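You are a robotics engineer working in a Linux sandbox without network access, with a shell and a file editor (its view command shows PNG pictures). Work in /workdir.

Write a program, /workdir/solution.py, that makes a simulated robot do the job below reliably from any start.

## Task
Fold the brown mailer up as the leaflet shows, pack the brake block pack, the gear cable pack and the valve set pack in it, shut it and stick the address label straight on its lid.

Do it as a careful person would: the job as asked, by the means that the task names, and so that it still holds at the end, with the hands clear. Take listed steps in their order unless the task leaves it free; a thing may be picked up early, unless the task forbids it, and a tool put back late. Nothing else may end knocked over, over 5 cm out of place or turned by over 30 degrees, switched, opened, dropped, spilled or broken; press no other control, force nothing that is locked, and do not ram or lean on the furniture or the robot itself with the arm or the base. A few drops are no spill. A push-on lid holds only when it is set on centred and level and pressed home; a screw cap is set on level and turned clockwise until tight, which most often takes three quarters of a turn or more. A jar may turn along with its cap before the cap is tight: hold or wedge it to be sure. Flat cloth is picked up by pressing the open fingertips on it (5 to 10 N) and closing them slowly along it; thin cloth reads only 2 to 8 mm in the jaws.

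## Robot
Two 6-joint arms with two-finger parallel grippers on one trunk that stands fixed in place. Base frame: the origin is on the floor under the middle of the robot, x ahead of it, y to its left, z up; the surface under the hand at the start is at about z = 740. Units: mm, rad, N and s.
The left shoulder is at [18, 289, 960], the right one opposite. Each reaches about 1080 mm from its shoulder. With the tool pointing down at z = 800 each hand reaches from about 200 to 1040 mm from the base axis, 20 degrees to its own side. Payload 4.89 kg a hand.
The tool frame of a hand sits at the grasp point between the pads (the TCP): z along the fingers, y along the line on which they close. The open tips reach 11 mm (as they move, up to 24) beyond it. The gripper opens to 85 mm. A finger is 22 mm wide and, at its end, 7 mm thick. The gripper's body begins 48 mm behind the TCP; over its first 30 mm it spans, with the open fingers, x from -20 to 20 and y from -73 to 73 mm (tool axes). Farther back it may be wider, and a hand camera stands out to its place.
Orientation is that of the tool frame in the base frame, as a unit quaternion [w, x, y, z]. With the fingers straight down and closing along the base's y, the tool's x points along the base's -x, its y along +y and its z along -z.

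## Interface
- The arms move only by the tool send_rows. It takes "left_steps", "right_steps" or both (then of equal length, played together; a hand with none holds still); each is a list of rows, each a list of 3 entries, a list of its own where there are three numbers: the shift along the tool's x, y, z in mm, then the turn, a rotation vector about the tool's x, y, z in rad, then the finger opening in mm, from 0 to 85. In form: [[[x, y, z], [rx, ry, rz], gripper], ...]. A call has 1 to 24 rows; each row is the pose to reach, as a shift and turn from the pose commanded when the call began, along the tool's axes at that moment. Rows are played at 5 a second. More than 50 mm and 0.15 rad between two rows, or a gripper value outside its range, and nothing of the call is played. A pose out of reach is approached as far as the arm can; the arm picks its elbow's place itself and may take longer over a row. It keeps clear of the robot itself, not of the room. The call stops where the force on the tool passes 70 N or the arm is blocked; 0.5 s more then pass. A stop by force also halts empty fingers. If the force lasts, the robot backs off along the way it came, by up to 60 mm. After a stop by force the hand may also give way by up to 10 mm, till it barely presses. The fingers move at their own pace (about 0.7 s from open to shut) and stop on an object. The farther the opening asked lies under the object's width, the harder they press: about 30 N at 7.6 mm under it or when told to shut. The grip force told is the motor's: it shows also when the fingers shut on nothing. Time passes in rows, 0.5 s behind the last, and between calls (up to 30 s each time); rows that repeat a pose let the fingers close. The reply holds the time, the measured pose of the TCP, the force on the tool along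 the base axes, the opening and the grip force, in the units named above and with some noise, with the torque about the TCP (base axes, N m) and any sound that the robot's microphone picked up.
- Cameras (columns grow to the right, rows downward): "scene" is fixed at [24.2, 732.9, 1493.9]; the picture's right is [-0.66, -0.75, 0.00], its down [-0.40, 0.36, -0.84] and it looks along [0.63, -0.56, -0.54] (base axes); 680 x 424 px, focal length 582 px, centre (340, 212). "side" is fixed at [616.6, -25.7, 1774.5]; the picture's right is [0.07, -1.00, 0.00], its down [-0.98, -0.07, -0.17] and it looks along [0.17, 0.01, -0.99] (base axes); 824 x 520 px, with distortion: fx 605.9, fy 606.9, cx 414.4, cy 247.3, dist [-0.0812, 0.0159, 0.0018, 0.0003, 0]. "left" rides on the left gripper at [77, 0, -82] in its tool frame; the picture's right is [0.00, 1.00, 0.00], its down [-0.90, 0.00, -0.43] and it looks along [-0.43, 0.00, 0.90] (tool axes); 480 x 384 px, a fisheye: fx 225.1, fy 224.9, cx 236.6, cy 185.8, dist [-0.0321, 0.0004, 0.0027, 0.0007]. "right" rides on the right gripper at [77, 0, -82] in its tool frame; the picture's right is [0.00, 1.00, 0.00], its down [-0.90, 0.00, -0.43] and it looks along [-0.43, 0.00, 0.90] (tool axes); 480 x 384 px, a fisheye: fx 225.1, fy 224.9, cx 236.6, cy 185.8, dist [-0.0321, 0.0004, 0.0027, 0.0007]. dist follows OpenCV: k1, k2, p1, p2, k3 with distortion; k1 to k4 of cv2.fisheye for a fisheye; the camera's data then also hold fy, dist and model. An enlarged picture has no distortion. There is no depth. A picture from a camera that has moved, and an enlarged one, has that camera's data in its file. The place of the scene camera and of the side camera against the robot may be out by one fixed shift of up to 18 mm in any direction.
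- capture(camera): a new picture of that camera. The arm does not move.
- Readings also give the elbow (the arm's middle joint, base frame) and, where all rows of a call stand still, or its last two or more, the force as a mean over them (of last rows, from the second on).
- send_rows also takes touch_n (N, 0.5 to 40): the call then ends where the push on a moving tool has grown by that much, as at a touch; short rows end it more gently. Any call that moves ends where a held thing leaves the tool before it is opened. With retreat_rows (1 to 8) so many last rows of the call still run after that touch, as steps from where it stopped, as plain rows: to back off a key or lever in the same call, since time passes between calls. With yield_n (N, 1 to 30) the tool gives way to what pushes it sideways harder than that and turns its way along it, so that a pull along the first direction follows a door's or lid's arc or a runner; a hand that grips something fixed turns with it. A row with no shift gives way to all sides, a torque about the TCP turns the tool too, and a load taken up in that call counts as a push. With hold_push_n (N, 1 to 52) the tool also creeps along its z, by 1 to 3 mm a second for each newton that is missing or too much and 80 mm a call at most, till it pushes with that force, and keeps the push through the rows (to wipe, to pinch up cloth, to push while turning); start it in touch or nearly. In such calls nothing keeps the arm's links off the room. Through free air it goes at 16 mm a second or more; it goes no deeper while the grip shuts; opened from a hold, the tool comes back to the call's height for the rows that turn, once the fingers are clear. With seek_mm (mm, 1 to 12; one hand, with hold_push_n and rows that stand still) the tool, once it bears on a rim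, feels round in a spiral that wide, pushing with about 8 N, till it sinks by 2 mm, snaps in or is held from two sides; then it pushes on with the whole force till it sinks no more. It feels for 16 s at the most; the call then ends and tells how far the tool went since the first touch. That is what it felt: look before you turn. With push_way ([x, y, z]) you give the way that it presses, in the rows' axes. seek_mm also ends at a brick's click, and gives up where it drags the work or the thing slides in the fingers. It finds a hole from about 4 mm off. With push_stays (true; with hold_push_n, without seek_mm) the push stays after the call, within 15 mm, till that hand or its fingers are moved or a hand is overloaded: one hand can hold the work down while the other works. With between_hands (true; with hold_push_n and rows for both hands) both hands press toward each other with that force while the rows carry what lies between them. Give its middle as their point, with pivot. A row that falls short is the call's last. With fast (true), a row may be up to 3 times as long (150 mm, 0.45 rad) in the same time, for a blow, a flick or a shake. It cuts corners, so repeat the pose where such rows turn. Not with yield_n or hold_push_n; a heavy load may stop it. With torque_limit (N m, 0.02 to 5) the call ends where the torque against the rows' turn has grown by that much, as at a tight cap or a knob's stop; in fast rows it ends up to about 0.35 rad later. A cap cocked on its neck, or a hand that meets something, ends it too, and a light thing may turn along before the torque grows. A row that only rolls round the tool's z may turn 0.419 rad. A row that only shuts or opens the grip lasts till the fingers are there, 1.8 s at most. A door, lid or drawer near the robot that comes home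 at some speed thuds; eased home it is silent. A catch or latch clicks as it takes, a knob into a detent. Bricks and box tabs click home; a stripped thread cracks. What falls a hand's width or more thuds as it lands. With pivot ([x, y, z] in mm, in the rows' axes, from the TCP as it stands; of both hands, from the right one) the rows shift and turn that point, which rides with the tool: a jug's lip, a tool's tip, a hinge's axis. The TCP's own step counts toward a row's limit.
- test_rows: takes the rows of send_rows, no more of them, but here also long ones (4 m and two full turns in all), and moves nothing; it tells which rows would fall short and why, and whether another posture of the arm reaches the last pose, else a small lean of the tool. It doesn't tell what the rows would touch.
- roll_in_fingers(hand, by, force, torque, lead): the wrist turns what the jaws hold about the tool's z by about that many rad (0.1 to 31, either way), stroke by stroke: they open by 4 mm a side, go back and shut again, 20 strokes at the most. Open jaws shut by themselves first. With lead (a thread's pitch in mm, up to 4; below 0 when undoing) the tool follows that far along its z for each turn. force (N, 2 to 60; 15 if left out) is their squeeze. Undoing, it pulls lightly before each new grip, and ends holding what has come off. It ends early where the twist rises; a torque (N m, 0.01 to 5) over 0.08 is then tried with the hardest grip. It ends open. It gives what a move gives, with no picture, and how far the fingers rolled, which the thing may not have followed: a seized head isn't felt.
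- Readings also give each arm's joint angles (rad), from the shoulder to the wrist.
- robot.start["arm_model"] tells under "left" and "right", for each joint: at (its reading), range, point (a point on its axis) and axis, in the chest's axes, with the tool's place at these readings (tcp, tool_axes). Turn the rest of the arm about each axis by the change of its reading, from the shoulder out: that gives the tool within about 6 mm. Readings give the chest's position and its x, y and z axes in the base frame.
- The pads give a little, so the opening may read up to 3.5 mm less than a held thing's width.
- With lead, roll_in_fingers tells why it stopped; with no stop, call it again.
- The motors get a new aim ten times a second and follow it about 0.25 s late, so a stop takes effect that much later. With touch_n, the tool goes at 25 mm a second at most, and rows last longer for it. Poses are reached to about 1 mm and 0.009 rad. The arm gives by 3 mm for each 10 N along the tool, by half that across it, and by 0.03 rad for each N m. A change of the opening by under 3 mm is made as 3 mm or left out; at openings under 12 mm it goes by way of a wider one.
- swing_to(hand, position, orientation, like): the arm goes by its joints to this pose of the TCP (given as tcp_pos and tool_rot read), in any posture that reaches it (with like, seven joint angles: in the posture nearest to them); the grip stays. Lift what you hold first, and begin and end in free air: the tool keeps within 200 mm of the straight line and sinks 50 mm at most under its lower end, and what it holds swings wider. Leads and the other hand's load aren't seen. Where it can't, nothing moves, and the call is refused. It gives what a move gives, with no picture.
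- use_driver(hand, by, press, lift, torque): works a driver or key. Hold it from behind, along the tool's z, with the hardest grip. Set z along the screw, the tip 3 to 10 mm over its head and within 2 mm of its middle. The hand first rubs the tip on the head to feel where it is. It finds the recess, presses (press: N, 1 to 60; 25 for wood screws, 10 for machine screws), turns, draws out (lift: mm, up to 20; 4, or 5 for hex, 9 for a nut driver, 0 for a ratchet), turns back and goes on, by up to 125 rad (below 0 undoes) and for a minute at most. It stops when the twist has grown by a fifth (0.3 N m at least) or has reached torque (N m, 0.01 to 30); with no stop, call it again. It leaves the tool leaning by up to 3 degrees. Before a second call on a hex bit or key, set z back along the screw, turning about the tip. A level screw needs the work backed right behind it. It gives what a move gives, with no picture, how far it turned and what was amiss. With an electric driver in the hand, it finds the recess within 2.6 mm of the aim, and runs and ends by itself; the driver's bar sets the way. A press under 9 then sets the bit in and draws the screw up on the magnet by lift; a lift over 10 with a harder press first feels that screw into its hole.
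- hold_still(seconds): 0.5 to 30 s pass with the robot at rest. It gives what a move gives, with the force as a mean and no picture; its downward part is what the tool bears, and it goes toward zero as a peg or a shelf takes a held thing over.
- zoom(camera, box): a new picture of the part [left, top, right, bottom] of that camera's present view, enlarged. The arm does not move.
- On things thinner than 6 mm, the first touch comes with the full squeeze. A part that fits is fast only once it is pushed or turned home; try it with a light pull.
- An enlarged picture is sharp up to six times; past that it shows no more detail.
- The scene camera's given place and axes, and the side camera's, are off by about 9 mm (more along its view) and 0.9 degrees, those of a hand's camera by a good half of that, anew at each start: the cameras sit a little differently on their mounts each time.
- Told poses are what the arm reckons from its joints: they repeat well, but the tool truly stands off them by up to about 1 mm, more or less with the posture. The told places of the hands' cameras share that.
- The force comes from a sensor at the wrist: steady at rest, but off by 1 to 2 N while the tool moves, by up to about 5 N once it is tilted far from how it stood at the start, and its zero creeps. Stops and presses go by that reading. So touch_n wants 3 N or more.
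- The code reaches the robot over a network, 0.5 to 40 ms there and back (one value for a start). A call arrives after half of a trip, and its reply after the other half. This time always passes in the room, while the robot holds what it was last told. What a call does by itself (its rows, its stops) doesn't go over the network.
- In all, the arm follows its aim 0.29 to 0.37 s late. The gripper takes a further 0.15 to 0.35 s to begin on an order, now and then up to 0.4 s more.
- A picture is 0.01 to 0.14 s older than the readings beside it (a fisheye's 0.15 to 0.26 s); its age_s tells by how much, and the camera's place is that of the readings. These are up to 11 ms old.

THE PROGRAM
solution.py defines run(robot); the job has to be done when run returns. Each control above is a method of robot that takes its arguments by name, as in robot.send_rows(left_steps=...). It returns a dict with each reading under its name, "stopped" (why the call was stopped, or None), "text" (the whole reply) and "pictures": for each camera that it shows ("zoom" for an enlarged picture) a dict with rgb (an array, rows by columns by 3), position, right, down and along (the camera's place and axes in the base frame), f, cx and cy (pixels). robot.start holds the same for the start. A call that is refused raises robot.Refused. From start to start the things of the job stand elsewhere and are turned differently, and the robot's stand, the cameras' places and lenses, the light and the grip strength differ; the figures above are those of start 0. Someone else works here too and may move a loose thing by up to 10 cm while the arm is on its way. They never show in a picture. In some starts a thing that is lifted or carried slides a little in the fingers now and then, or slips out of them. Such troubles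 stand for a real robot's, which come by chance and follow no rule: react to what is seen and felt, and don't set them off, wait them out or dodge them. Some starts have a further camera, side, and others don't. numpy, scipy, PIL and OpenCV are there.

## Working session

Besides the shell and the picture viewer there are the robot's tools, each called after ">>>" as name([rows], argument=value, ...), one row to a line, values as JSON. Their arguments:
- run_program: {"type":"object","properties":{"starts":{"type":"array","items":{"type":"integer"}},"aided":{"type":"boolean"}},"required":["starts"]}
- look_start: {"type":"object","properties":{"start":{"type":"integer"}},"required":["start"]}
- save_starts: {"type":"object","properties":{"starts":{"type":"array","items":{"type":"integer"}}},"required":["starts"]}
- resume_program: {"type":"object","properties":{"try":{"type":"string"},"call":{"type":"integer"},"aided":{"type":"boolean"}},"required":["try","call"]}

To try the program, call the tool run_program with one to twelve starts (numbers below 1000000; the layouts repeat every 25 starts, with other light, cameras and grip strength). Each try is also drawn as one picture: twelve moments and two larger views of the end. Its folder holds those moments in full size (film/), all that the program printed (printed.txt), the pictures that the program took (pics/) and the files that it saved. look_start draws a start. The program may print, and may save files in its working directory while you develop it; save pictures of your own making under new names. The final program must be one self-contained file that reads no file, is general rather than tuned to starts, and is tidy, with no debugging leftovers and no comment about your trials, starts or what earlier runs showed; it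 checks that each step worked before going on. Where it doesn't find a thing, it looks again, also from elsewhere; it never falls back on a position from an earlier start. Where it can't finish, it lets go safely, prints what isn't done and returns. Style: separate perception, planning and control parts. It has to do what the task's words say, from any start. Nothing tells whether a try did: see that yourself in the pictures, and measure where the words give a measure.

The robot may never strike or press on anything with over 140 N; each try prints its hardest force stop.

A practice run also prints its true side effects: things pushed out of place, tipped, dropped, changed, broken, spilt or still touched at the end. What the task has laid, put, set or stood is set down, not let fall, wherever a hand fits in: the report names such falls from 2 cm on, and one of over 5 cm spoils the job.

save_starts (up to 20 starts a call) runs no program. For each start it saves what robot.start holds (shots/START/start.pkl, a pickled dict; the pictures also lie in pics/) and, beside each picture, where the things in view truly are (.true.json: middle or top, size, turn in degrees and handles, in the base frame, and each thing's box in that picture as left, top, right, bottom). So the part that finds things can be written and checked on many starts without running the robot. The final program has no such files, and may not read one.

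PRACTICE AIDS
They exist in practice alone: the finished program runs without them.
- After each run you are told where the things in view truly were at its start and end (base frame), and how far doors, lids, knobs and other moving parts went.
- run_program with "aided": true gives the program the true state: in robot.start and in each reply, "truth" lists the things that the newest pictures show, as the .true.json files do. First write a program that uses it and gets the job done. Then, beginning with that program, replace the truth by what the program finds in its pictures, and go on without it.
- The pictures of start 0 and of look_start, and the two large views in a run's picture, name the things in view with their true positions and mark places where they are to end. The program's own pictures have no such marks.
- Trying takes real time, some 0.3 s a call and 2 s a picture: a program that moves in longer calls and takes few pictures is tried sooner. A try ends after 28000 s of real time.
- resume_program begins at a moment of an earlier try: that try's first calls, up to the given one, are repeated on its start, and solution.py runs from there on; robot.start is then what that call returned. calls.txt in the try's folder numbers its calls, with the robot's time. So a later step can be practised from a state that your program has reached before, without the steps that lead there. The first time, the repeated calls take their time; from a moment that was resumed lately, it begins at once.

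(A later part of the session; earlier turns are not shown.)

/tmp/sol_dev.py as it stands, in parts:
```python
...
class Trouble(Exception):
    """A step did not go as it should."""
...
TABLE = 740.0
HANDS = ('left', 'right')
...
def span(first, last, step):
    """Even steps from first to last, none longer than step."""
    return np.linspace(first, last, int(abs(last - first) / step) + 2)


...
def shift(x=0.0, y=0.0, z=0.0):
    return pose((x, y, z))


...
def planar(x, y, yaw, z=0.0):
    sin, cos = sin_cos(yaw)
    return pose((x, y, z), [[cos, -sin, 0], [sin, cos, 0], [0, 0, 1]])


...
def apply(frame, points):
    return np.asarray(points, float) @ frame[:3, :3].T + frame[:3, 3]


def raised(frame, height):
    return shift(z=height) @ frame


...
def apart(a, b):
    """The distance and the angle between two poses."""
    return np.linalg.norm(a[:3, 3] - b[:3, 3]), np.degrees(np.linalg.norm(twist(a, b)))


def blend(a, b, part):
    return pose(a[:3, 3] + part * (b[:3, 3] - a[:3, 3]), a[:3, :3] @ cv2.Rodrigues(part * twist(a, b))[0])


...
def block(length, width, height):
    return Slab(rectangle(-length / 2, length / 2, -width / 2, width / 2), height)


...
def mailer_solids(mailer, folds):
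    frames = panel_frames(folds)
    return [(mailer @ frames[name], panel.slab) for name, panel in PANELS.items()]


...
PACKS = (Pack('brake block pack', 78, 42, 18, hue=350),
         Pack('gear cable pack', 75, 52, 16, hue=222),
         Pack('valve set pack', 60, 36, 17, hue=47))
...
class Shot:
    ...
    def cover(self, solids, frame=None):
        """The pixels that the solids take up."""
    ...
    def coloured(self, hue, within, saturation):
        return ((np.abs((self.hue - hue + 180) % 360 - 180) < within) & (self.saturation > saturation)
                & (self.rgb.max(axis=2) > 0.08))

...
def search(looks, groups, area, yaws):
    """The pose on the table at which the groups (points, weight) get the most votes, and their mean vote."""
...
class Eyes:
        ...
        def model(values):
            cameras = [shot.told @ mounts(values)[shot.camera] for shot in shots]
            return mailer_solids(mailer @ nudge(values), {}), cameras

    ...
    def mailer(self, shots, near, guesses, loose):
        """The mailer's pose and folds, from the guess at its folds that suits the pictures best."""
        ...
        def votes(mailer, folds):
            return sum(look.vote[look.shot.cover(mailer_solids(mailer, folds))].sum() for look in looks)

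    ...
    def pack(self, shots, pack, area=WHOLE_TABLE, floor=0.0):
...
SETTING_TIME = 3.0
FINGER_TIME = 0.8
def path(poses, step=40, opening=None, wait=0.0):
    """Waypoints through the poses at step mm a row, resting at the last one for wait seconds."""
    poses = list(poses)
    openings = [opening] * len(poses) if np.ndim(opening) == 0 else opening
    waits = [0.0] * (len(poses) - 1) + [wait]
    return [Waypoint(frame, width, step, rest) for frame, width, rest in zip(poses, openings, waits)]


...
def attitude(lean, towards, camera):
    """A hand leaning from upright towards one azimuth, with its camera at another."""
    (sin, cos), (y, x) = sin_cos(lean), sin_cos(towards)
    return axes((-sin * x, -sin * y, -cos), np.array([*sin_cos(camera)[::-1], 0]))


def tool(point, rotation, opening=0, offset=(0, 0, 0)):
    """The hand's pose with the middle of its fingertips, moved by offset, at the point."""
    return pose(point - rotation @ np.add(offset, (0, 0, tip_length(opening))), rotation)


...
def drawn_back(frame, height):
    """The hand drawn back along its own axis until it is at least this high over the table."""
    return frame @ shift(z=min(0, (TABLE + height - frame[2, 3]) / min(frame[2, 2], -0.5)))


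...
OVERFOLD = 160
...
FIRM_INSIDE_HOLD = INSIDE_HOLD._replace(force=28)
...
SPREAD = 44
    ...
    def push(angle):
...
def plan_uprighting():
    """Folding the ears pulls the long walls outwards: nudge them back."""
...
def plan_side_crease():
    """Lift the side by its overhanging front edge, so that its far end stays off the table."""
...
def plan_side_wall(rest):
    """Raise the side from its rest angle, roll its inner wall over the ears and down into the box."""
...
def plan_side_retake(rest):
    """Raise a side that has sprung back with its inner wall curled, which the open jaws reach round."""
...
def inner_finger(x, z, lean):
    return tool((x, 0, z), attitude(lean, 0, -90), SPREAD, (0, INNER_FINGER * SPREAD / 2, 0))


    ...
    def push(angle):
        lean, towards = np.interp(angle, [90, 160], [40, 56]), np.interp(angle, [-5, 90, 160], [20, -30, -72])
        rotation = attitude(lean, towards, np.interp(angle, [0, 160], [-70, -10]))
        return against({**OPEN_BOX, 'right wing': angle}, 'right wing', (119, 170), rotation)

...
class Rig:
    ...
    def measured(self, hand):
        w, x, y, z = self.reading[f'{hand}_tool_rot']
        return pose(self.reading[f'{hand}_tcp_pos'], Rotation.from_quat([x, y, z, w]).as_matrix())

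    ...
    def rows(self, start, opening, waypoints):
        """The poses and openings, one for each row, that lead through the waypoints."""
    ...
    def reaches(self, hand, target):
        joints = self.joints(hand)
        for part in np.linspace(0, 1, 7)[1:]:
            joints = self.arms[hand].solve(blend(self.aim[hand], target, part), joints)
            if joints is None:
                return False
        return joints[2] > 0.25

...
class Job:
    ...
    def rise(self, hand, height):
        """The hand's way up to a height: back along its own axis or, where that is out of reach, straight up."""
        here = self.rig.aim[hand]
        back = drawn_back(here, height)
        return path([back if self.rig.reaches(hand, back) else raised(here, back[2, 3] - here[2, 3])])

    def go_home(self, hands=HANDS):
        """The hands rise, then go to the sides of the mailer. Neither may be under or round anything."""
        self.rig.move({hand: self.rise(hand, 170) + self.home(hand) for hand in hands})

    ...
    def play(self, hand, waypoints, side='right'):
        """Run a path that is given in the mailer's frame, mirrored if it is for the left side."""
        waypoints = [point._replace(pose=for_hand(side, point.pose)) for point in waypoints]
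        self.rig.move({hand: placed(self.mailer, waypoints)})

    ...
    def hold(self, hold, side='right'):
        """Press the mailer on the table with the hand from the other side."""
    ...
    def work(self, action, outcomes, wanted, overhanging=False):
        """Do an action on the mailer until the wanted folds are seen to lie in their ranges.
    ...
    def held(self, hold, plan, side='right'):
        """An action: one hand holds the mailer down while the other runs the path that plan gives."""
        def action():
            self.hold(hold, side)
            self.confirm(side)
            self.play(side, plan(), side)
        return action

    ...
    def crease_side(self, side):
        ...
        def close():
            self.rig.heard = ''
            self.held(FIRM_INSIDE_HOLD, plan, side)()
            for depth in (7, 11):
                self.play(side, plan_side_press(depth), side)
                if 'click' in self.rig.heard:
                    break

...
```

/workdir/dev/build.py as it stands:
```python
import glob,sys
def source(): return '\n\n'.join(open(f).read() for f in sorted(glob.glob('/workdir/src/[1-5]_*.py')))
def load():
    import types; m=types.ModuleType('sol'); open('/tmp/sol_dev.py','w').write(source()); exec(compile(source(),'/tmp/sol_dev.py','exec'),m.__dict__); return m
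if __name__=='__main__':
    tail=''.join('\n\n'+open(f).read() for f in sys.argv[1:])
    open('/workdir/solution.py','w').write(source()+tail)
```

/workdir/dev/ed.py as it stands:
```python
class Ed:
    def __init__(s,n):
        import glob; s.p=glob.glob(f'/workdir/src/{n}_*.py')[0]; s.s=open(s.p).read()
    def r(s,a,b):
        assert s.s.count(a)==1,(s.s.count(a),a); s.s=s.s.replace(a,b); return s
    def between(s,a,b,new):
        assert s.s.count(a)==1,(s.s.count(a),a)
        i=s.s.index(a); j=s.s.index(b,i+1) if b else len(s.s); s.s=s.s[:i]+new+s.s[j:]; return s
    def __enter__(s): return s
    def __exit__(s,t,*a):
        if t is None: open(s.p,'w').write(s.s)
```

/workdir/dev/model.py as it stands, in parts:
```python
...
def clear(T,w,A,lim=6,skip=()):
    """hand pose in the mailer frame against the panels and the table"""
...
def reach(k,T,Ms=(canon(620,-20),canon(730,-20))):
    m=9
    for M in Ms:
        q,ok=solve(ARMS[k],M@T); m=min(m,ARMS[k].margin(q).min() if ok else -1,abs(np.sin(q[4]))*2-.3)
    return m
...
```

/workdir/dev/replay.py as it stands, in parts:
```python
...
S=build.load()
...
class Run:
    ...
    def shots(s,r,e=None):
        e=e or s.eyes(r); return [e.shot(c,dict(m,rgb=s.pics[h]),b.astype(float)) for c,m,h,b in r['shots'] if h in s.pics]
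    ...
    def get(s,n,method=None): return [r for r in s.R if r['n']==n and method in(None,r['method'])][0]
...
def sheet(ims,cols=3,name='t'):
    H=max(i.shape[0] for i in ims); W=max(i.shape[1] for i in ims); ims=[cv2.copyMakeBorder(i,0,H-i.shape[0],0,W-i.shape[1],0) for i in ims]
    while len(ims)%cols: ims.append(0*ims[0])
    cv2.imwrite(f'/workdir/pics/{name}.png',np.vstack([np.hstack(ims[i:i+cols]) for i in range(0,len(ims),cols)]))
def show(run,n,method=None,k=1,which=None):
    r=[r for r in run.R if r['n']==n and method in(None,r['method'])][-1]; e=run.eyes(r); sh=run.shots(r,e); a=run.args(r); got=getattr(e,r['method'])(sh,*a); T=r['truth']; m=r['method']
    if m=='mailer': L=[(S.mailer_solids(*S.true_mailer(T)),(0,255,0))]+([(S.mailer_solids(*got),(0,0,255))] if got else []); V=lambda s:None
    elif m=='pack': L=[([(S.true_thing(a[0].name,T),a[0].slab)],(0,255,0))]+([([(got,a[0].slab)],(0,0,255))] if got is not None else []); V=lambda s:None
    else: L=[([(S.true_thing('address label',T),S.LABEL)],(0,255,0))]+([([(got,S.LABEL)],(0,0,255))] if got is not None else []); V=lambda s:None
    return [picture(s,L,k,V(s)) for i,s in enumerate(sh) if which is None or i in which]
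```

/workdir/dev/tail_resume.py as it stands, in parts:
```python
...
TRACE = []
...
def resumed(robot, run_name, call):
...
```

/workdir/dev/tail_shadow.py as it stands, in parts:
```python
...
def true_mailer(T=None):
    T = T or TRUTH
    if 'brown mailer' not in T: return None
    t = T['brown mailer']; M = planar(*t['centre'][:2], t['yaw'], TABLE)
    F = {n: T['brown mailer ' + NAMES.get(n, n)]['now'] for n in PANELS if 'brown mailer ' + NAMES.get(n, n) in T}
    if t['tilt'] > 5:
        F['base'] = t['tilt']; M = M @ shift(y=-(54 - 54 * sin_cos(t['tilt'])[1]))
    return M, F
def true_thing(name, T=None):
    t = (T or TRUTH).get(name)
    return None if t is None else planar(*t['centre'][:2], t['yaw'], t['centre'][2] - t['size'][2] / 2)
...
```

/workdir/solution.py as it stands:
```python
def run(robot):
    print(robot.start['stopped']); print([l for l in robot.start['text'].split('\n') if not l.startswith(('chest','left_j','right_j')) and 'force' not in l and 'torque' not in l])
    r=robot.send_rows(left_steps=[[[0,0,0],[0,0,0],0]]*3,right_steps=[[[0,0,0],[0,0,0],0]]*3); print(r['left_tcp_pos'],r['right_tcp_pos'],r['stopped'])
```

```bash
cd /workdir; export OMP_NUM_THREADS=1; cat > /tmp/e.py <<'EOF'
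import sys; sys.path.insert(0,'/workdir/dev')
from ed import Ed
with Ed(3) as e:
    e.r("*span(54, 72, 4)]","*span(54, 77, 4)]")
    e.r("for slope in span(72, 36, 6)","for slope in span(77, 36, 6)")
    e.r("np.interp(angle, [-55, -20, 110, 150], [-35, 0, 0, 12])","np.interp(angle, [-55, -20, 110, 160], [-35, 0, 0, 20])")
    e.r("np.interp(angle, [60, 150], [24, 38])","np.interp(angle, [60, 150], [24, 36])")
    e.r("""path(map(push, span(low, 149, 8)), 14, wait=SETTING_TIME)
            + path([*map(push, span(149, 70, 12)), shift(x=60, z=70) @ push(70)], 25))""","""path(map(push, span(low, OVERFOLD, 8)), 14, wait=SETTING_TIME)
            + path([*map(push, span(OVERFOLD, 76, 12)), shift(x=60, z=70) @ push(76)], 25))""")
with Ed(2) as e:
    e.r("""            return max(fits, key=lambda fit: votes(*fit[1:]))
""","""            return fits[np.argmax([votes(*fit[1:]) + 150 * (fit is fits[0]) for fit in fits])]
""")
    e.r('''        """The mailer's pose and folds, from the guess at its folds that suits the pictures best."""''','''        """The mailer's pose and folds, from the first guess at its folds unless another suits clearly better."""''')
with Ed(4) as e:
    e.r("""        stop, last = self.reading['stopped'], len(rows['left'])
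        row = re.search(r'in row (\\d+)', stop or '')
""","""        short = re.search(r'.*out of reach.*', self.reading['text'])
        stop, last = self.reading['stopped'] or (short and short.group()), len(rows['left'])
        row = re.search(r'row (\\d+)', stop or '')
""")
    e.r("""        if not stop:
            for hand in HANDS:
                if apart(self.aim[hand], self.measured(hand))[0] > 30:
                    raise Trouble(f'the {hand} hand did not get where it was sent')
""","")
with Ed(5) as e:
    e.between("    def rise(self, hand, height):","    def go_home(",'''    def rise(self, hand, height):
        """The hand's way up to a height: back along its own axis until it is over the walls, then straight up."""
        back = drawn_back(self.rig.aim[hand], 100)
        back = back if self.rig.reaches(hand, back) else self.rig.aim[hand]
        return path([back, raised(back, max(0, TABLE + height - back[2, 3]))])

''')
    e.between("    def crease_side(self, side):","        def close():",'''    def crease_side(self, side):
        outer = f'{side} outer wall'
        self.work(self.held(FIRM_INSIDE_HOLD, plan_side_crease, side),
                  [{outer: 30}], {outer: (22, 60)}, overhanging=True)

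    def close_side(self, side):
        outer, top, inner = (f'{side} {name}' for name in ('outer wall', 'wall top', 'inner wall'))

        def plan():
            raising = plan_side_wall if self.folds.get(inner, 0) < 30 else plan_side_retake
            return (plan_uprighting() if side == 'right' else []) + raising(self.folds[outer])

''')
EOF
python3 /tmp/e.py; cat > dev/t7.py <<'EOF'
import sys,json,pickle,itertools; sys.path.insert(0,'/workdir/dev')
import build,numpy as np,model; S=build.load()
W=S.plan_uprighting(); prev=S.HOME
for st in ((30,0,0),(51,32,70)):
  A={'front wall':84,'back wall':84,'lid':-20,'right back ear':86,'right front ear':86,'right outer wall':st[0],'right wall top':st[1],'right inner wall':st[2]}
  nxt=(S.plan_side_wall if st[2]==0 else S.plan_side_retake)(st[0])[0]
  P=[S.HOME]+[w.pose for w in W]+[nxt.pose]
  for k,(a,b) in enumerate(zip(P,P[1:])):
    d={}
    for t in np.linspace(0,1,6):
        for n,v in model.clear(S.blend(a,b,t),0,A,8).items(): d[n]=min(d.get(n,99),round(v))
    print(st[0],k,S.apply(b,(0,0,24)).round(),d)
EOF
python3 dev/t7.py; cat > /tmp/a.py <<'EOF'
import sys; sys.path.insert(0,'/workdir/dev')
from replay import *
r=Run('057_start12')
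x=[x for x in r.R if x['n']==28 and x['method']=='pack'][-1]
ims=show(r,28,'pack')[:2]+show(r,28,'pack')[-2:]+show(r,51,'pack')+show(r,60,'pack')
sheet(ims)
EOF
python3 /tmp/a.py
```

```text
30 0 [154.  87. 100.] {}
30 1 [124.  77.  30.] {'knuckle/right inner wall': 6}
30 2 [84. 77. 30.] {'knuckle/right inner wall': 0, 'pad/back wall': 6, 'pad/right back ear': 8, 'finger/back wall': 8}
30 3 [84. 65. 36.] {'finger/back wall': -1, 'pad/back wall': -2, 'knuckle/right inner wall': -1, 'finger/right back ear': -1, 'pad/right back ear': -1, 'knuckle/right lid wing': -1, 'palm/right lid wing': 0, 'pad/right lid wing': 5, 'pad/lid': 8}
30 4 [84. 74. 33.] {'finger/back wall': -1, 'pad/back wall': -2, 'pad/lid': 8, 'finger/right back ear': -1, 'pad/right back ear': -1, 'knuckle/right inner wall': -1, 'knuckle/right lid wing': -1, 'palm/right lid wing': 0, 'pad/right lid wing': 5}
30 5 [144.  74.  33.] {'finger/back wall': 5, 'pad/back wall': 2, 'finger/right back ear': 6, 'pad/right back ear': 5, 'knuckle/right inner wall': -1, 'knuckle/right lid wing': 6}
30 6 [160. -81.  71.] {'knuckle/right inner wall': -2, 'pad/right outer wall': 5, 'finger/right wall top': 7, 'pad/right wall top': -1, 'finger/right inner wall': -2, 'pad/right inner wall': -2}
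30 7 [ 70. -81.  41.] {}
30 8 [ 70. -63.  48.] {'pad/front wall': -2, 'finger/front wall': -1, 'finger/right front ear': 3, 'pad/right front ear': 5}
30 9 [ 70. -83.  40.] {'finger/front wall': -1, 'pad/front wall': -2, 'finger/right front ear': 3, 'pad/right front ear': 5}
30 10 [120. -83.  70.] {}
30 11 [253.   0. 137.] {}
51 0 [154.  87. 100.] {}
51 1 [124.  77.  30.] {}
51 2 [84. 77. 30.] {'pad/back wall': 6, 'pad/right back ear': 8, 'finger/back wall': 8, 'knuckle/right outer wall': 5, 'knuckle/right wall top': 7, 'knuckle/right inner wall': 7}
51 3 [84. 65. 36.] {'finger/back wall': -1, 'pad/back wall': -2, 'knuckle/right outer wall': 3, 'knuckle/right wall top': 0, 'knuckle/right inner wall': 0, 'finger/right back ear': -1, 'pad/right back ear': -1, 'knuckle/right lid wing': -1, 'palm/right lid wing': 0, 'pad/right lid wing': 5, 'pad/lid': 8}
51 4 [84. 74. 33.] {'finger/back wall': -1, 'pad/back wall': -2, 'pad/lid': 8, 'finger/right back ear': -1, 'pad/right back ear': -1, 'knuckle/right outer wall': 3, 'knuckle/right wall top': 0, 'knuckle/right inner wall': 0, 'knuckle/right lid wing': -1, 'palm/right lid wing': 0, 'pad/right lid wing': 5}
51 5 [144.  74.  33.] {'finger/back wall': 5, 'pad/back wall': 2, 'finger/right back ear': 6, 'pad/right back ear': 5, 'knuckle/right outer wall': 5, 'knuckle/right wall top': 3, 'knuckle/right inner wall': 4, 'knuckle/right lid wing': 6, 'finger/right outer wall': 8, 'pad/right outer wall': 6}
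51 6 [160. -81.  71.] {'pad/right outer wall': 7, 'pad/right wall top': 7}
51 7 [ 70. -81.  41.] {}
51 8 [ 70. -63.  48.] {'pad/front wall': -2, 'finger/front wall': -1, 'finger/right front ear': 3, 'pad/right front ear': 5}
51 9 [ 70. -83.  40.] {'finger/front wall': -1, 'pad/front wall': -2, 'finger/right front ear': 3, 'pad/right front ear': 5}
51 10 [120. -83.  70.] {}
51 11 [147.  -0. 166.] {}
```

View /workdir/pics/t.png

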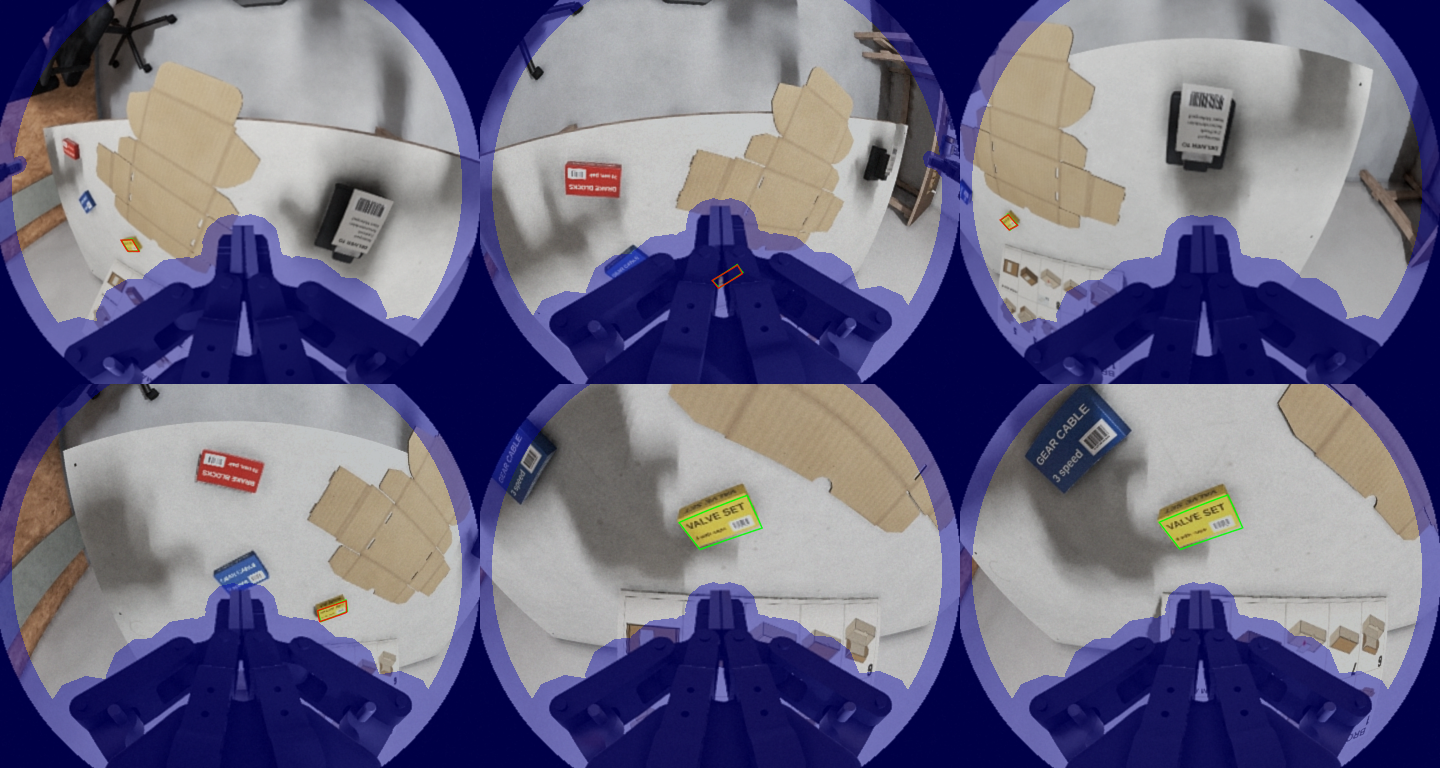

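```bash
cd /workdir; export OMP_NUM_THREADS=1; cat > /tmp/e.py <<'EOF'
import sys; sys.path.insert(0,'/workdir/dev')
from ed import Ed
with Ed(5) as e:
    e.between("    def crease_side(self, side):","        def close():",'''    def crease_side(self, side):
        outer = f'{side} outer wall'
        waypoints = (plan_uprighting() if side == 'right' else []) + plan_side_crease()
        self.work(self.held(FIRM_INSIDE_HOLD, lambda: waypoints, side),
                  [{outer: 30, 'front wall': 90, 'back wall': 90}], {outer: (22, 60)}, overhanging=True)

    def close_side(self, side):
        outer, top, inner = (f'{side} {name}' for name in ('outer wall', 'wall top', 'inner wall'))

        def plan():
            return (plan_side_wall if self.folds.get(inner, 0) < 30 else plan_side_retake)(self.folds[outer])

''')
EOF
python3 /tmp/e.py; cat > dev/t9.py <<'EOF'
"""colour statistics of packs and card"""
import sys; sys.path.insert(0,'/workdir/dev')
from replay import *
for d in sorted(sum((glob.glob(f'/workdir/runs/{n}*') for n in sys.argv[1:]),[])):
    run=Run(d.split('/')[-1]); r=[x for x in run.R if x['method']=='pack'][0]; T=r['truth']; out=d.split('/')[-1]
    sh=run.shots(r)
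    for name,solids in [(p.name[:3],[(S.true_thing(p.name,T)@S.shift(z=p.height),S.block(p.length-8,p.width-8,.1))]) for p in S.PACKS[1:]]+[('card',S.mailer_solids(*S.true_mailer(T))[:4])]:
        H=np.concatenate([s.hue[s.cover(solids)&s.seen] for s in sh]); A=np.concatenate([s.saturation[s.cover(solids)&s.seen] for s in sh])
        out+=f' | {name} h{np.percentile(H,[10,50,90]).round()} s{np.percentile(A,[25,50,75,97]).round(2)}'
    print(out)
EOF
python3 dev/t9.py 055 057
cat > /tmp/t.py <<'EOF'
def plan_inner_wall():
    down = ((52, 55, 6), (53, 20, 0), (56, 11, -5), (66, 11, -5))
    def pinch(z): return tool((90, 0, z), attitude(0, 0, -90))
    return (path([inner_finger(*key) for key in down], 6, SPREAD)
            + path([inner_finger(72, 13, -5), inner_finger(80, 24, 0)], 3)
            + path([pinch(24)], 2, 0, wait=FINGER_TIME) + path([pinch(12)], 2, wait=0.6)
            + path([pinch(20)], 4) + path([pinch(20)], opening=30, wait=FINGER_TIME) + path([pinch(80)], 15))
def run(robot):
    job=resumed(robot,'057_start4',315)
    job.hold(FIRM_INSIDE_HOLD)
    W=plan_side_wall(30); n=len(plan_inner_wall())
    job.play('right',W[:-n+4])
    TRACE[:]=['front wall','back wall','right outer wall','right wall top','right inner wall']
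    job.rig.ROWS_A_CALL=4
    job.play('right',W[-n+4:]); print(job.rig.heard)
EOF
python3 dev/build.py dev/tail_shadow.py dev/tail_resume.py /tmp/t.py
```

```text
055_start0 | gea h[218. 220. 222.] s[0.28 0.5  0.67 0.73] | val h[42. 51. 52.] s[0.59 0.63 0.67 0.74] | card h[34. 36. 38.] s[0.29 0.3  0.32 0.38]
055_start2 | gea h[218. 221. 223.] s[0.34 0.58 0.68 0.74] | val h[48. 51. 53.] s[0.59 0.65 0.69 0.8 ] | card h[34. 36. 37.] s[0.29 0.3  0.31 0.35]
057_start0 | gea h[219. 220. 223.] s[0.28 0.5  0.67 0.73] | val h[42. 50. 52.] s[0.59 0.63 0.67 0.74] | card h[34. 36. 38.] s[0.29 0.3  0.32 0.37]
057_start1 | gea h[219. 220. 224.] s[0.29 0.53 0.68 0.73] | val h[42. 44. 50.] s[0.5  0.61 0.63 0.69] | card h[33. 35. 37.] s[0.3  0.31 0.32 0.37]
057_start12 | gea h[218. 221. 224.] s[0.29 0.46 0.59 0.65] | val h[50. 52. 57.] s[0.43 0.57 0.6  0.66] | card h[35. 37. 39.] s[0.25 0.26 0.28 0.38]
057_start4 | gea h[219. 222. 223.] s[0.35 0.48 0.61 0.65] | val h[42. 43. 45.] s[0.58 0.64 0.67 0.76] | card h[32. 35. 37.] s[0.27 0.29 0.3  0.37]
```

>>> resume_program(try="057_start4", call=315, aided=true)

```text
start 4: the program ran to its end; ended at 730 s after 18 calls; force stops 0; side effects: order box is still touched; picture: runs/063_start4/film.png
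truly, at the start (base frame, mm): brown mailer middle [861.0, 42.0, 741.0], turned 68.0 degrees; brake block pack middle [702.0, -214.0, 749.0], turned 13.0 degrees; brown mailer inside top [858.0, 44.0, 743.0], turned 68.0 degrees; gear cable pack middle [958.0, -191.0, 748.0], turned 10.0 degrees; valve set pack middle [895.0, -363.0, 748.0], turned -85.0 degrees; address label middle [885.0, 369.0, 800.0], turned -71.0 degrees; brown mailer right lid wing middle [747.0, 201.0, 741.0], turned to 0.0 degrees (shut 90.0, open 0.0); brown mailer tuck flap middle [636.0, 134.0, 741.0], turned to -0.0 degrees (shut 90.0, open 0.0); brown mailer lid middle [708.0, 105.0, 741.0], turned to -0.0 degrees (shut 90.0, open 0.0); brown mailer right back ear middle [828.0, 179.0, 741.0], turned to 0.0 degrees (shut 90.0, open 0.0); label stand middle [915.0, 379.0, 770.0], turned -71.0 degrees; brown mailer back wall middle [784.0, 74.0, 741.0], turned to -0.0 degrees (shut 90.0, open 0.0); brown mailer left inner wall middle [790.0, -132.0, 741.0], turned to 0.0 degrees (shut 90.0, open 0.0); brown mailer right wall top middle [920.0, 187.0, 741.0], turned to 0.0 degrees (shut 90.0, open 0.0); brown mailer right outer wall middle [908.0, 156.0, 741.0], turned to -0.0 degrees (shut 90.0, open 0.0); brown mailer right inner wall middle [932.0, 217.0, 741.0], turned to 0.0 degrees (shut 90.0, open 0.0)
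truly, at the end (base frame, mm): brown mailer middle [676.0, 14.0, 741.0], turned -90.0 degrees; brake block pack middle [712.0, -300.0, 749.0], turned 14.0 degrees; brown mailer inside top [680.0, 14.0, 743.0], turned -90.0 degrees; gear cable pack middle [958.0, -198.0, 748.0], turned 18.0 degrees; valve set pack middle [895.0, -363.0, 748.0], turned -85.0 degrees; address label middle [885.0, 369.0, 800.0], turned -71.0 degrees; brown mailer right inner wall middle [676.0, -90.0, 806.0], turned to 67.7 degrees (shut 90.0, open 0.0); brown mailer left front ear middle [641.0, 108.0, 773.0], turned to 79.5 degrees (shut 90.0, open 0.0); brown mailer left back ear middle [710.0, 108.0, 772.0], turned to 79.5 degrees (shut 90.0, open 0.0); brown mailer right wall top middle [676.0, -116.0, 791.0], turned to 36.4 degrees (shut 90.0, open 0.0); brown mailer front wall middle [618.0, 14.0, 770.0], turned to 82.0 degrees (shut 90.0, open 0.0); brown mailer back wall middle [734.0, 14.0, 771.0], turned to 83.7 degrees (shut 90.0, open 0.0); brown mailer right front ear middle [642.0, -80.0, 773.0], turned to 80.3 degrees (shut 90.0, open 0.0); brown mailer right back ear middle [710.0, -80.0, 772.0], turned to 81.6 degrees (shut 90.0, open 0.0); brown mailer right outer wall middle [676.0, -98.0, 765.0], turned to 51.6 degrees (shut 90.0, open 0.0); brown mailer left outer wall middle [676.0, 137.0, 742.0], turned to 0.3 degrees (shut 90.0, open 0.0)
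truly, parts that move: brown mailer right lid wing turns from 90 (shut) to 0 (open) degrees: 0 at the start, 0 to 2.8 on the way, 1 at the end; brown mailer tuck flap turns from 90 (shut) to 0 (open) degrees: -0 at the start, -4.5 to 0.2 on the way, -1.1 at the end; brown mailer lid turns from 90 (shut) to 0 (open) degrees: -0 at the start, -48.9 to 7.6 on the way, -22.4 at the end; brown mailer right back ear turns from 90 (shut) to 0 (open) degrees: 0 at the start, -71.7 to 141.3 on the way, 81.6 at the end; brown mailer back wall turns from 90 (shut) to 0 (open) degrees: -0 at the start, -0 to 160.3 on the way, 83.7 at the end; brown mailer left inner wall turns from 90 (shut) to 0 (open) degrees: 0 at the start, 0 to 6.5 on the way, 0.3 at the end; brown mailer right wall top turns from 90 (shut) to 0 (open) degrees: 0 at the start, -0.2 to 66.8 on the way, 36.4 at the end; brown mailer right outer wall turns from 90 (shut) to 0 (open) degrees: -0 at the start, -0 to 90.4 on the way, 51.6 at the end
   324 r[95,-1,17]F[-2,-1,0]w44 [676.0, 14.0] -90.0 fw=82 bw=84 row=89 rwt=65 riw=99
   325 r[101,0,24]F[-2,1,-1]w44 [676.0, 14.0] -90.0 fw=82 bw=84 row=89 rwt=62 riw=108
   326 r[95,-1,23]F[-1,1,0]w19 [676.0, 14.0] -90.0 fw=82 bw=84 row=90 rwt=64 riw=114
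   327 r[90,-1,23]F[3,-1,0]w9 [676.0, 14.0] -90.0 fw=82 bw=84 row=90 rwt=65 riw=115
   328 r[90,-1,23]F[3,-2,2]w9 [676.0, 14.0] -90.0 fw=82 bw=84 row=90 rwt=65 riw=115
   329 r[90,-1,23]F[4,-3,17]w9 [676.0, 14.0] -90.0 fw=82 bw=84 row=90 rwt=65 riw=115
   330 r[90,-1,23]F[5,-4,22]w9 [676.0, 14.0] -90.0 fw=82 bw=84 row=90 rwt=65 riw=115
   331 r[89,-1,21]F[0,0,0]w30 [676.0, 14.0] -90.0 fw=82 bw=84 row=89 rwt=58 riw=105
   332 r[89,-1,36]F[-1,0,0]w30 [676.0, 14.0] -90.0 fw=82 bw=84 row=88 rwt=52 riw=102
   333 r[90,-1,81]F[1,0,0]w30 [676.0, 14.0] -90.0 fw=82 bw=84 row=52 rwt=36 riw=68
```

```bash
cd /workdir; export OMP_NUM_THREADS=1; cat > /tmp/e.py <<'EOF'
import sys; sys.path.insert(0,'/workdir/dev')
from ed import Ed
with Ed(5) as e:
    e.r("""            return (plan_side_wall if self.folds.get(inner, 0) < 30 else plan_side_retake)(self.folds[outer])
""","""            if self.folds.get(inner, 0) < 30:
                return plan_side_wall(self.folds[outer])
            return plan_uprighting() + plan_side_retake(self.folds[outer])
""")
with Ed(2) as e:
    e.r("self.coloured(pack.hue, 8, 0.62)","self.coloured(pack.hue, 10, 0.47)")
with Ed(1) as e:
    e.r("hue=47","hue=50")
EOF
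python3 /tmp/e.py; python3 dev/t8.py pack 055 057; python3 -u dev/dry.py 1f | cut -c1-600;  python3 dev/build.py dev/tail_shadow.py
```

```text
055_start0 10 [1.53 1.12 0.94] ['232:packbra NONE', '238:packbra NONE']
055_start2 9 [0.54 0.41 0.48] []
057_start0 13 [1.51 1.06 0.93] []
057_start1 3 [1.39 1.03 0.36] []
057_start12 9 [1.88 1.56 1.38] []
057_start4 5 [0.7  0.92 0.55] []
1  calls 203 time 656 pics 75 shove rows 16 y 30.0 7
    {'stick_label:arms': 6}
```

>>> run_program(starts=[1,4,12], aided=true)

```text
start 1: the program ran to its end; ended at 637 s after 256 calls; force stops 0; side effects: none; picture: runs/064_start1/film.png
truly, at the start (base frame, mm): brown mailer middle [717.0, 28.0, 741.0], turned -91.0 degrees; brake block pack middle [856.0, -219.0, 749.0], turned -95.0 degrees; brown mailer inside top [721.0, 28.0, 743.0], turned -91.0 degrees; gear cable pack middle [743.0, -317.0, 748.0], turned 106.0 degrees; valve set pack middle [935.0, -322.0, 748.0], turned 75.0 degrees; address label middle [708.0, 331.0, 800.0], turned -59.0 degrees; brown mailer left front ear middle [637.0, 143.0, 741.0], turned to -0.0 degrees (shut 90.0, open 0.0); brown mailer left outer wall middle [719.0, 151.0, 741.0], turned to -0.0 degrees (shut 90.0, open 0.0); brown mailer left wall top middle [720.0, 184.0, 741.0], turned to 0.0 degrees (shut 90.0, open 0.0); brown mailer left inner wall middle [720.0, 216.0, 741.0], turned to 0.0 degrees (shut 90.0, open 0.0); brown mailer front wall middle [633.0, 30.0, 741.0], turned to 0.0 degrees (shut 90.0, open 0.0); brown mailer left back ear middle [801.0, 140.0, 741.0], turned to 0.0 degrees (shut 90.0, open 0.0); label stand middle [736.0, 347.0, 770.0], turned -59.0 degrees; brown mailer back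 wall middle [800.0, 27.0, 741.0], turned to -0.0 degrees (shut 90.0, open 0.0); brown mailer right inner wall middle [713.0, -160.0, 741.0], turned to 0.0 degrees (shut 90.0, open 0.0); brown mailer right front ear middle [632.0, -84.0, 741.0], turned to -0.0 degrees (shut 90.0, open 0.0)
truly, at the end (base frame, mm): brown mailer middle [625.0, -61.0, 741.0], turned -91.0 degrees; brake block pack middle [856.0, -219.0, 749.0], turned -95.0 degrees; brown mailer inside top [629.0, -61.0, 743.0], turned -91.0 degrees; gear cable pack middle [743.0, -317.0, 748.0], turned 106.0 degrees; valve set pack middle [935.0, -322.0, 748.0], turned 75.0 degrees; address label middle [708.0, 331.0, 800.0], turned -59.0 degrees; brown mailer right wall top middle [624.0, -192.0, 791.0], turned to 38.6 degrees (shut 90.0, open 0.0); brown mailer right lid wing middle [694.0, -165.0, 851.0], turned to 1.1 degrees (shut 90.0, open 0.0); brown mailer left lid wing middle [696.0, 42.0, 850.0], turned to 0.1 degrees (shut 90.0, open 0.0); brown mailer right inner wall middle [624.0, -165.0, 804.0], turned to 70.2 degrees (shut 90.0, open 0.0); brown mailer left inner wall middle [627.0, 127.0, 742.0], turned to 0.4 degrees (shut 90.0, open 0.0); brown mailer left wall top middle [627.0, 95.0, 742.0], turned to -0.5 degrees (shut 90.0, open 0.0); brown mailer right outer wall middle [624.0, -173.0, 764.0], turned to 50.7 degrees (shut 90.0, open 0.0); brown mailer left front ear middle [596.0, 30.0, 769.0], turned to 87.3 degrees (shut 90.0, open 0.0); brown mailer right front ear middle [595.0, -152.0, 769.0], turned to 87.6 degrees (shut 90.0, open 0.0); brown mailer left outer wall middle [626.0, 62.0, 742.0], turned to 0.1 degrees (shut 90.0, open 0.0)
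truly, parts that move: brown mailer left front ear turns from 90 (shut) to 0 (open) degrees: -0 at the start, -76.2 to 154.2 on the way, 87.3 at the end; brown mailer left outer wall turns from 90 (shut) to 0 (open) degrees: -0 at the start, -0 to 1 on the way, 0.1 at the end; brown mailer left wall top turns from 90 (shut) to 0 (open) degrees: 0 at the start, -0.8 to 0 on the way, -0.5 at the end; brown mailer left inner wall turns from 90 (shut) to 0 (open) degrees: 0 at the start, 0 to 0.9 on the way, 0.4 at the end; brown mailer front wall turns from 90 (shut) to 0 (open) degrees: 0 at the start, 0 to 160.4 on the way, 91.4 at the end; brown mailer left back ear turns from 90 (shut) to 0 (open) degrees: 0 at the start, -67.2 to 150.9 on the way, 85.3 at the end; brown mailer back wall turns from 90 (shut) to 0 (open) degrees: -0 at the start, -0 to 158.9 on the way, 91.2 at the end; brown mailer right inner wall turns from 90 (shut) to 0 (open) degrees: 0 at the start, 0 to 118.4 on the way, 70.2 at the end
[0] t=0 find the things
[36] t=59 bring the mailer to the edge of the table
[64] t=108 fold the front wall
  [78] mailer  (1.2 1.4 0.4)  | true bw=28 
  [92] mailer  (0.5 0.8 0.3)  | true fw=92 lfe=-41 rfe=-41 
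[92] t=178 fold the back wall
  [105] mailer  (0.3 0.4 -0.3)  | true bw=40 
  [131] mailer  (0.5 0.0 0.2)  | true bw=93 lid=-21 lbe=-37 rbe=-37 
[131] t=281 fold the ears
  [147] mailer  (0.4 0.8 -0.4)  | true rfe=86 rbe=87 
  [163] mailer  (0.9 -0.2 -0.3)  | true lfe=88 lbe=86 
[163] t=373 fold the side walls
  [187] mailer  (-0.2 0.5 -0.2) fw=85/91 | true bw=92 fw=91 row=29 
  [203] mailer  (0.6 0.4 0.4)  | true rfe=87 rbe=88 row=50 rwt=40 riw=64 
  [220] mailer  (-0.1 0.5 0.2) fw=85/91 rfe=80/88 | true rfe=88 rbe=87 row=51 rwt=40 riw=68 
  [237] BAD mailer  (1.4 -0.3 -0.1) fw=84/91 rwt=67/40 riw=91/69 | true rfe=88 rbe=88 row=51 rwt=40 riw=69 
  [254] BAD mailer  (1.0 0.2 0.6) rwt=67/39 riw=91/70 | true rfe=88 rbe=87 row=51 rwt=39 riw=70 
Stopped: the right outer wall stands at 51 degrees. Not done: fold the side walls, put the packs in, fold the wings and the tuck, shut the lid, stick the label on.
[256] t=637 end

start 4: the program ran to its end; ended at 975 s after 431 calls; force stops 0; side effects: none; picture: runs/064_start4/film.png
truly, at the start (base frame, mm): brown mailer middle [861.0, 42.0, 741.0], turned 68.0 degrees; brake block pack middle [702.0, -214.0, 749.0], turned 13.0 degrees; brown mailer inside top [858.0, 44.0, 743.0], turned 68.0 degrees; gear cable pack middle [958.0, -191.0, 748.0], turned 10.0 degrees; valve set pack middle [895.0, -363.0, 748.0], turned -85.0 degrees; address label middle [885.0, 369.0, 800.0], turned -71.0 degrees; brown mailer right lid wing middle [747.0, 201.0, 741.0], turned to 0.0 degrees (shut 90.0, open 0.0); brown mailer tuck flap middle [636.0, 134.0, 741.0], turned to -0.0 degrees (shut 90.0, open 0.0); brown mailer lid middle [708.0, 105.0, 741.0], turned to -0.0 degrees (shut 90.0, open 0.0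); brown mailer right back ear middle [828.0, 179.0, 741.0], turned to 0.0 degrees (shut 90.0, open 0.0); label stand middle [915.0, 379.0, 770.0], turned -71.0 degrees; brown mailer back wall middle [784.0, 74.0, 741.0], turned to -0.0 degrees (shut 90.0, open 0.0); brown mailer left inner wall middle [790.0, -132.0, 741.0], turned to 0.0 degrees (shut 90.0, open 0.0); brown mailer right wall top middle [920.0, 187.0, 741.0], turned to 0.0 degrees (shut 90.0, open 0.0); brown mailer right outer wall middle [908.0, 156.0, 741.0], turned to -0.0 degrees (shut 90.0, open 0.0); brown mailer right inner wall middle [932.0, 217.0, 741.0], turned to 0.0 degrees (shut 90.0, open 0.0)
truly, at the end (base frame, mm): brown mailer middle [703.0, 60.0, 741.0], turned -91.0 degrees; brake block pack middle [712.0, 106.0, 752.0], turned -1.0 degrees; brown mailer inside top [707.0, 60.0, 743.0], turned -91.0 degrees; gear cable pack middle [708.0, 15.0, 751.0], turned -1.0 degrees; valve set pack middle [712.0, 64.0, 751.0], turned 178.0 degrees; address label middle [703.0, 41.0, 801.0], turned -91.0 degrees; brown mailer right wall top middle [701.0, -31.0, 801.0], turned to 83.6 degrees (shut 90.0, open 0.0); brown mailer left wall top middle [705.0, 150.0, 801.0], turned to 84.8 degrees (shut 90.0, open 0.0); brown mailer right outer wall middle [701.0, -34.0, 771.0], turned to 89.6 degrees (shut 90.0, open 0.0); brown mailer right front ear middle [671.0, -30.0, 770.0], turned to 89.5 degrees (shut 90.0, open 0.0); brown mailer left front ear middle [675.0, 150.0, 770.0], turned to 89.5 degrees (shut 90.0, open 0.0); brown mailer left outer wall middle [705.0, 153.0, 771.0], turned to 89.5 degrees (shut 90.0, open 0.0); brown mailer right inner wall middle [701.0, -27.0, 772.0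], turned to 95.6 degrees (shut 90.0, open 0.0); brown mailer right lid wing middle [702.0, -22.0, 777.0], turned to 91.1 degrees (shut 90.0, open 0.0); brown mailer left lid wing middle [706.0, 142.0, 777.0], turned to 90.0 degrees (shut 90.0, open 0.0); brown mailer left inner wall middle [705.0, 146.0, 772.0], turned to 94.5 degrees (shut 90.0, open 0.0)
truly, parts that move: brown mailer right lid wing turns from 90 (shut) to 0 (open) degrees: 0 at the start, 0 to 160.2 on the way, 91.1 at the end; brown mailer tuck flap turns from 90 (shut) to 0 (open) degrees: -0 at the start, -4.7 to 109.1 on the way, 88.1 at the end; brown mailer lid turns from 90 (shut) to 0 (open) degrees: -0 at the start, -43.6 to 91.5 on the way, 91.5 at the end; brown mailer right back ear turns from 90 (shut) to 0 (open) degrees: 0 at the start, -58 to 151.9 on the way, 89.5 at the end; brown mailer back wall turns from 90 (shut) to 0 (open) degrees: -0 at the start, -0.1 to 156.2 on the way, 91 at the end; brown mailer left inner wall turns from 90 (shut) to 0 (open) degrees: 0 at the start, 0 to 105.9 on the way, 94.5 at the end; brown mailer right wall top turns from 90 (shut) to 0 (open) degrees: 0 at the start, 0 to 83.8 on the way, 83.6 at the end; brown mailer right outer wall turns from 90 (shut) to 0 (open) degrees: -0 at the start, -0 to 90.3 on the way, 89.6 at the end
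[0] t=0 find the things
[36] t=65 bring the mailer to the edge of the table
[107] t=185 fold the front wall
  [121] mailer  (-0.9 0.1 -0.4)  | true bw=27 
  [136] mailer  (-0.7 -0.9 -0.3)  | true fw=92 lfe=-40 rfe=-40 
[136] t=257 fold the back wall
  [149] mailer  (-1.1 -0.3 -0.5)  | true bw=40 
  [175] mailer  (-1.4 -0.6 0.0)  | true bw=90 lid=-20 lbe=-30 rbe=-30 
[175] t=360 fold the ears
  [191] mailer  (-1.1 -1.1 0.3)  | true rfe=88 rbe=86 
  [207] mailer  (-0.6 -0.7 0.4)  | true lfe=87 lbe=84 
[207] t=456 fold the side walls
  [222] mailer  (-0.1 -1.0 -0.3)  | true bw=90 fw=92 row=30 
  [237] mailer  (-0.6 -0.9 -0.5)  | true rfe=90 rbe=90 row=90 rwt=81 riw=98 
  [251] mailer  (-0.5 -1.1 -0.3)  | true bw=89 fw=91 low=29 
  [267] mailer  (0.2 -0.5 -0.0)  | true lfe=90 lbe=90 low=90 lwt=85 liw=95 
[267] t=612 put the packs in
[342] t=734 fold the wings and the tuck
  [355] mailer  (-0.2 -0.5 -0.4)  | true lid=0 
  [367] mailer  (-0.7 -0.7 0.2)  | true rw=91 
  [379] mailer  (-0.5 -0.8 -0.1)  | true lw=90 
  [395] mailer  (-0.2 -0.3 -0.4)  | true lid=20 tuck=46 
[395] t=885 shut the lid
  [411] mailer  (-0.2 -0.9 -0.5)  | true lid=91 tuck=88 
[411] t=926 stick the label on
  [429] mailer  (0.3 -0.4 -0.3)  | true lid=92 
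The mailer is folded, packed, shut and labelled.
[431] t=975 end

start 12: the program ran to its end; ended at 417 s after 227 calls; force stops 0; side effects: none; picture: runs/064_start12/film.png
truly, at the start (base frame, mm): brown mailer middle [869.0, 8.0, 741.0], turned 67.0 degrees; brake block pack middle [756.0, -323.0, 749.0], turned -103.0 degrees; brown mailer inside top [865.0, 9.0, 743.0], turned 67.0 degrees; gear cable pack middle [922.0, -305.0, 748.0], turned 122.0 degrees; valve set pack middle [1005.0, -124.0, 748.0], turned 116.0 degrees; address label middle [781.0, 348.0, 800.0], turned -98.0 degrees; brown mailer tuck flap middle [645.0, 105.0, 741.0], turned to -0.0 degrees (shut 90.0, open 0.0); brown mailer right lid wing middle [758.0, 169.0, 741.0], turned to 0.0 degrees (shut 90.0, open 0.0); brown mailer lid middle [717.0, 73.0, 741.0], turned to -0.0 degrees (shut 90.0, open 0.0); label stand middle [812.0, 344.0, 770.0], turned -98.0 degrees; brown mailer right back ear middle [839.0, 145.0, 741.0], turned to 0.0 degrees (shut 90.0, open 0.0); brown mailer back wall middle [792.0, 41.0, 741.0], turned to -0.0 degrees (shut 90.0, open 0.0); brown mailer left lid wing middle [675.0, -21.0, 741.0], turned to 0.0 degrees (shut 90.0, open 0.0); brown mailer left inner wall middle [794.0, -165.0, 741.0], turned to 0.0 degrees (shut 90.0, open 0.0); brown mailer left wall top middle [807.0, -135.0, 741.0], turned to 0.0 degrees (shut 90.0, open 0.0); brown mailer left back ear middle [748.0, -64.0, 741.0], turned to 0.0 degrees (shut 90.0, open 0.0)
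truly, at the end (base frame, mm): brown mailer middle [726.0, -29.0, 763.0], turned -87.0 degrees; brake block pack middle [772.0, -400.0, 749.0], turned -103.0 degrees; brown mailer inside top [731.0, -29.0, 762.0], turned -87.0 degrees; gear cable pack middle [900.0, -334.0, 748.0], turned 164.0 degrees; valve set pack middle [994.0, -289.0, 748.0], turned 116.0 degrees; address label middle [781.0, 348.0, 800.0], turned -98.0 degrees; brown mailer right front ear middle [678.0, -139.0, 816.0], turned to -43.7 degrees (shut 90.0, open 0.0); brown mailer left front ear middle [666.0, 75.0, 816.0], turned to -43.7 degrees (shut 90.0, open 0.0); brown mailer left inner wall middle [716.0, 159.0, 763.0], turned to 0.1 degrees (shut 90.0, open 0.0); brown mailer right inner wall middle [737.0, -217.0, 763.0], turned to 0.0 degrees (shut 90.0, open 0.0); brown mailer left wall top middle [718.0, 127.0, 763.0], turned to -0.1 degrees (shut 90.0, open 0.0); brown mailer right wall top middle [735.0, -184.0, 763.0], turned to 0.1 degrees (shut 90.0, open 0.0); brown mailer left outer wall middle [720.0, 94.0, 763.0], turned to 0.1 degrees (shut 90.0, open 0.0); brown mailer right outer wall middle [733.0, -152.0, 763.0], turned to 0.1 degrees (shut 90.0, open 0.0); label stand middle [812.0, 344.0, 770.0], turned -98.0 degrees; brown mailer left back ear middle [798.0, 89.0, 742.0], turned to 0.3 degrees (shut 90.0, open 0.0)
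truly, parts that move: brown mailer tuck flap turns from 90 (shut) to 0 (open) degrees: -0 at the start, -0 to 0.2 on the way, 0.2 at the end; brown mailer right lid wing turns from 90 (shut) to 0 (open) degrees: 0 at the start, 0 to 0.3 on the way, 0.3 at the end; brown mailer lid turns from 90 (shut) to 0 (open) degrees: -0 at the start, -0.6 to 0.5 on the way, -0.6 at the end; brown mailer right back ear turns from 90 (shut) to 0 (open) degrees: 0 at the start, 0 to 0.3 on the way, 0.3 at the end; brown mailer back wall turns from 90 (shut) to 0 (open) degrees: -0 at the start, -0 to 59.4 on the way, 23.2 at the end; brown mailer left lid wing turns from 90 (shut) to 0 (open) degrees: 0 at the start, 0 to 0.4 on the way, 0.1 at the end; brown mailer left inner wall turns from 90 (shut) to 0 (open) degrees: 0 at the start, -0.1 to 0.2 on the way, 0.1 at the end; brown mailer left wall top turns from 90 (shut) to 0 (open) degrees: 0 at the start, -0.4 to 0.4 on the way, -0.1 at the end
[0] t=0 find the things
[36] t=68 bring the mailer to the edge of the table
[124] t=207 fold the front wall
  [137] mailer  (0.7 0.3 0.1)  | true bw=27 
  [158] BAD mailer  (0.4 -0.7 0.0) fw=90/139 | true fw=139 lfe=-40 rfe=-40 
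  [173] BAD mailer NONE  
  [181] mailer  (0.5 -0.5 0.2)  | true fw=96 lfe=-44 rfe=-44 
[181] t=345 fold the back wall
Starting a step over: a path is out of reach of the right arm
  [192] mailer  (0.4 -0.1 -0.4)  | true bw=24 
Starting a step over: a path is out of reach of the right arm
  [203] mailer  (0.2 -0.3 -0.2)  | true bw=23 
Starting a step over: a path is out of reach of the right arm
  [214] mailer  (-0.0 -0.6 0.0)  | true bw=23 
Starting a step over: a path is out of reach of the right arm
  [225] mailer  (0.5 0.3 0.0)  | true bw=23 
Stopped: the back wall stands at 23 degrees. Not done: fold the back wall, fold the ears, fold the side walls, put the packs in, fold the wings and the tuck, shut the lid, stick the label on.
[227] t=417 end
```

```bash
cd /workdir; cat > /tmp/t.py <<'EOF'
def run(robot):
    job=resumed(robot,'064_start1',187)
    job.mailer=job.mailer@planar(-0.2,0.5,-0.2)
    job.hold(FIRM_INSIDE_HOLD)
    W=plan_side_wall(30); n=len(plan_inner_wall())
    job.play('right',W[:-n])
    TRACE[:]=['front wall','back wall','right outer wall','right wall top','right inner wall']
    job.rig.ROWS_A_CALL=3
    job.play('right',W[-n:]); print(job.rig.heard)
EOF
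python3 dev/build.py dev/tail_shadow.py dev/tail_resume.py /tmp/t.py
```

```text
(no output)
```

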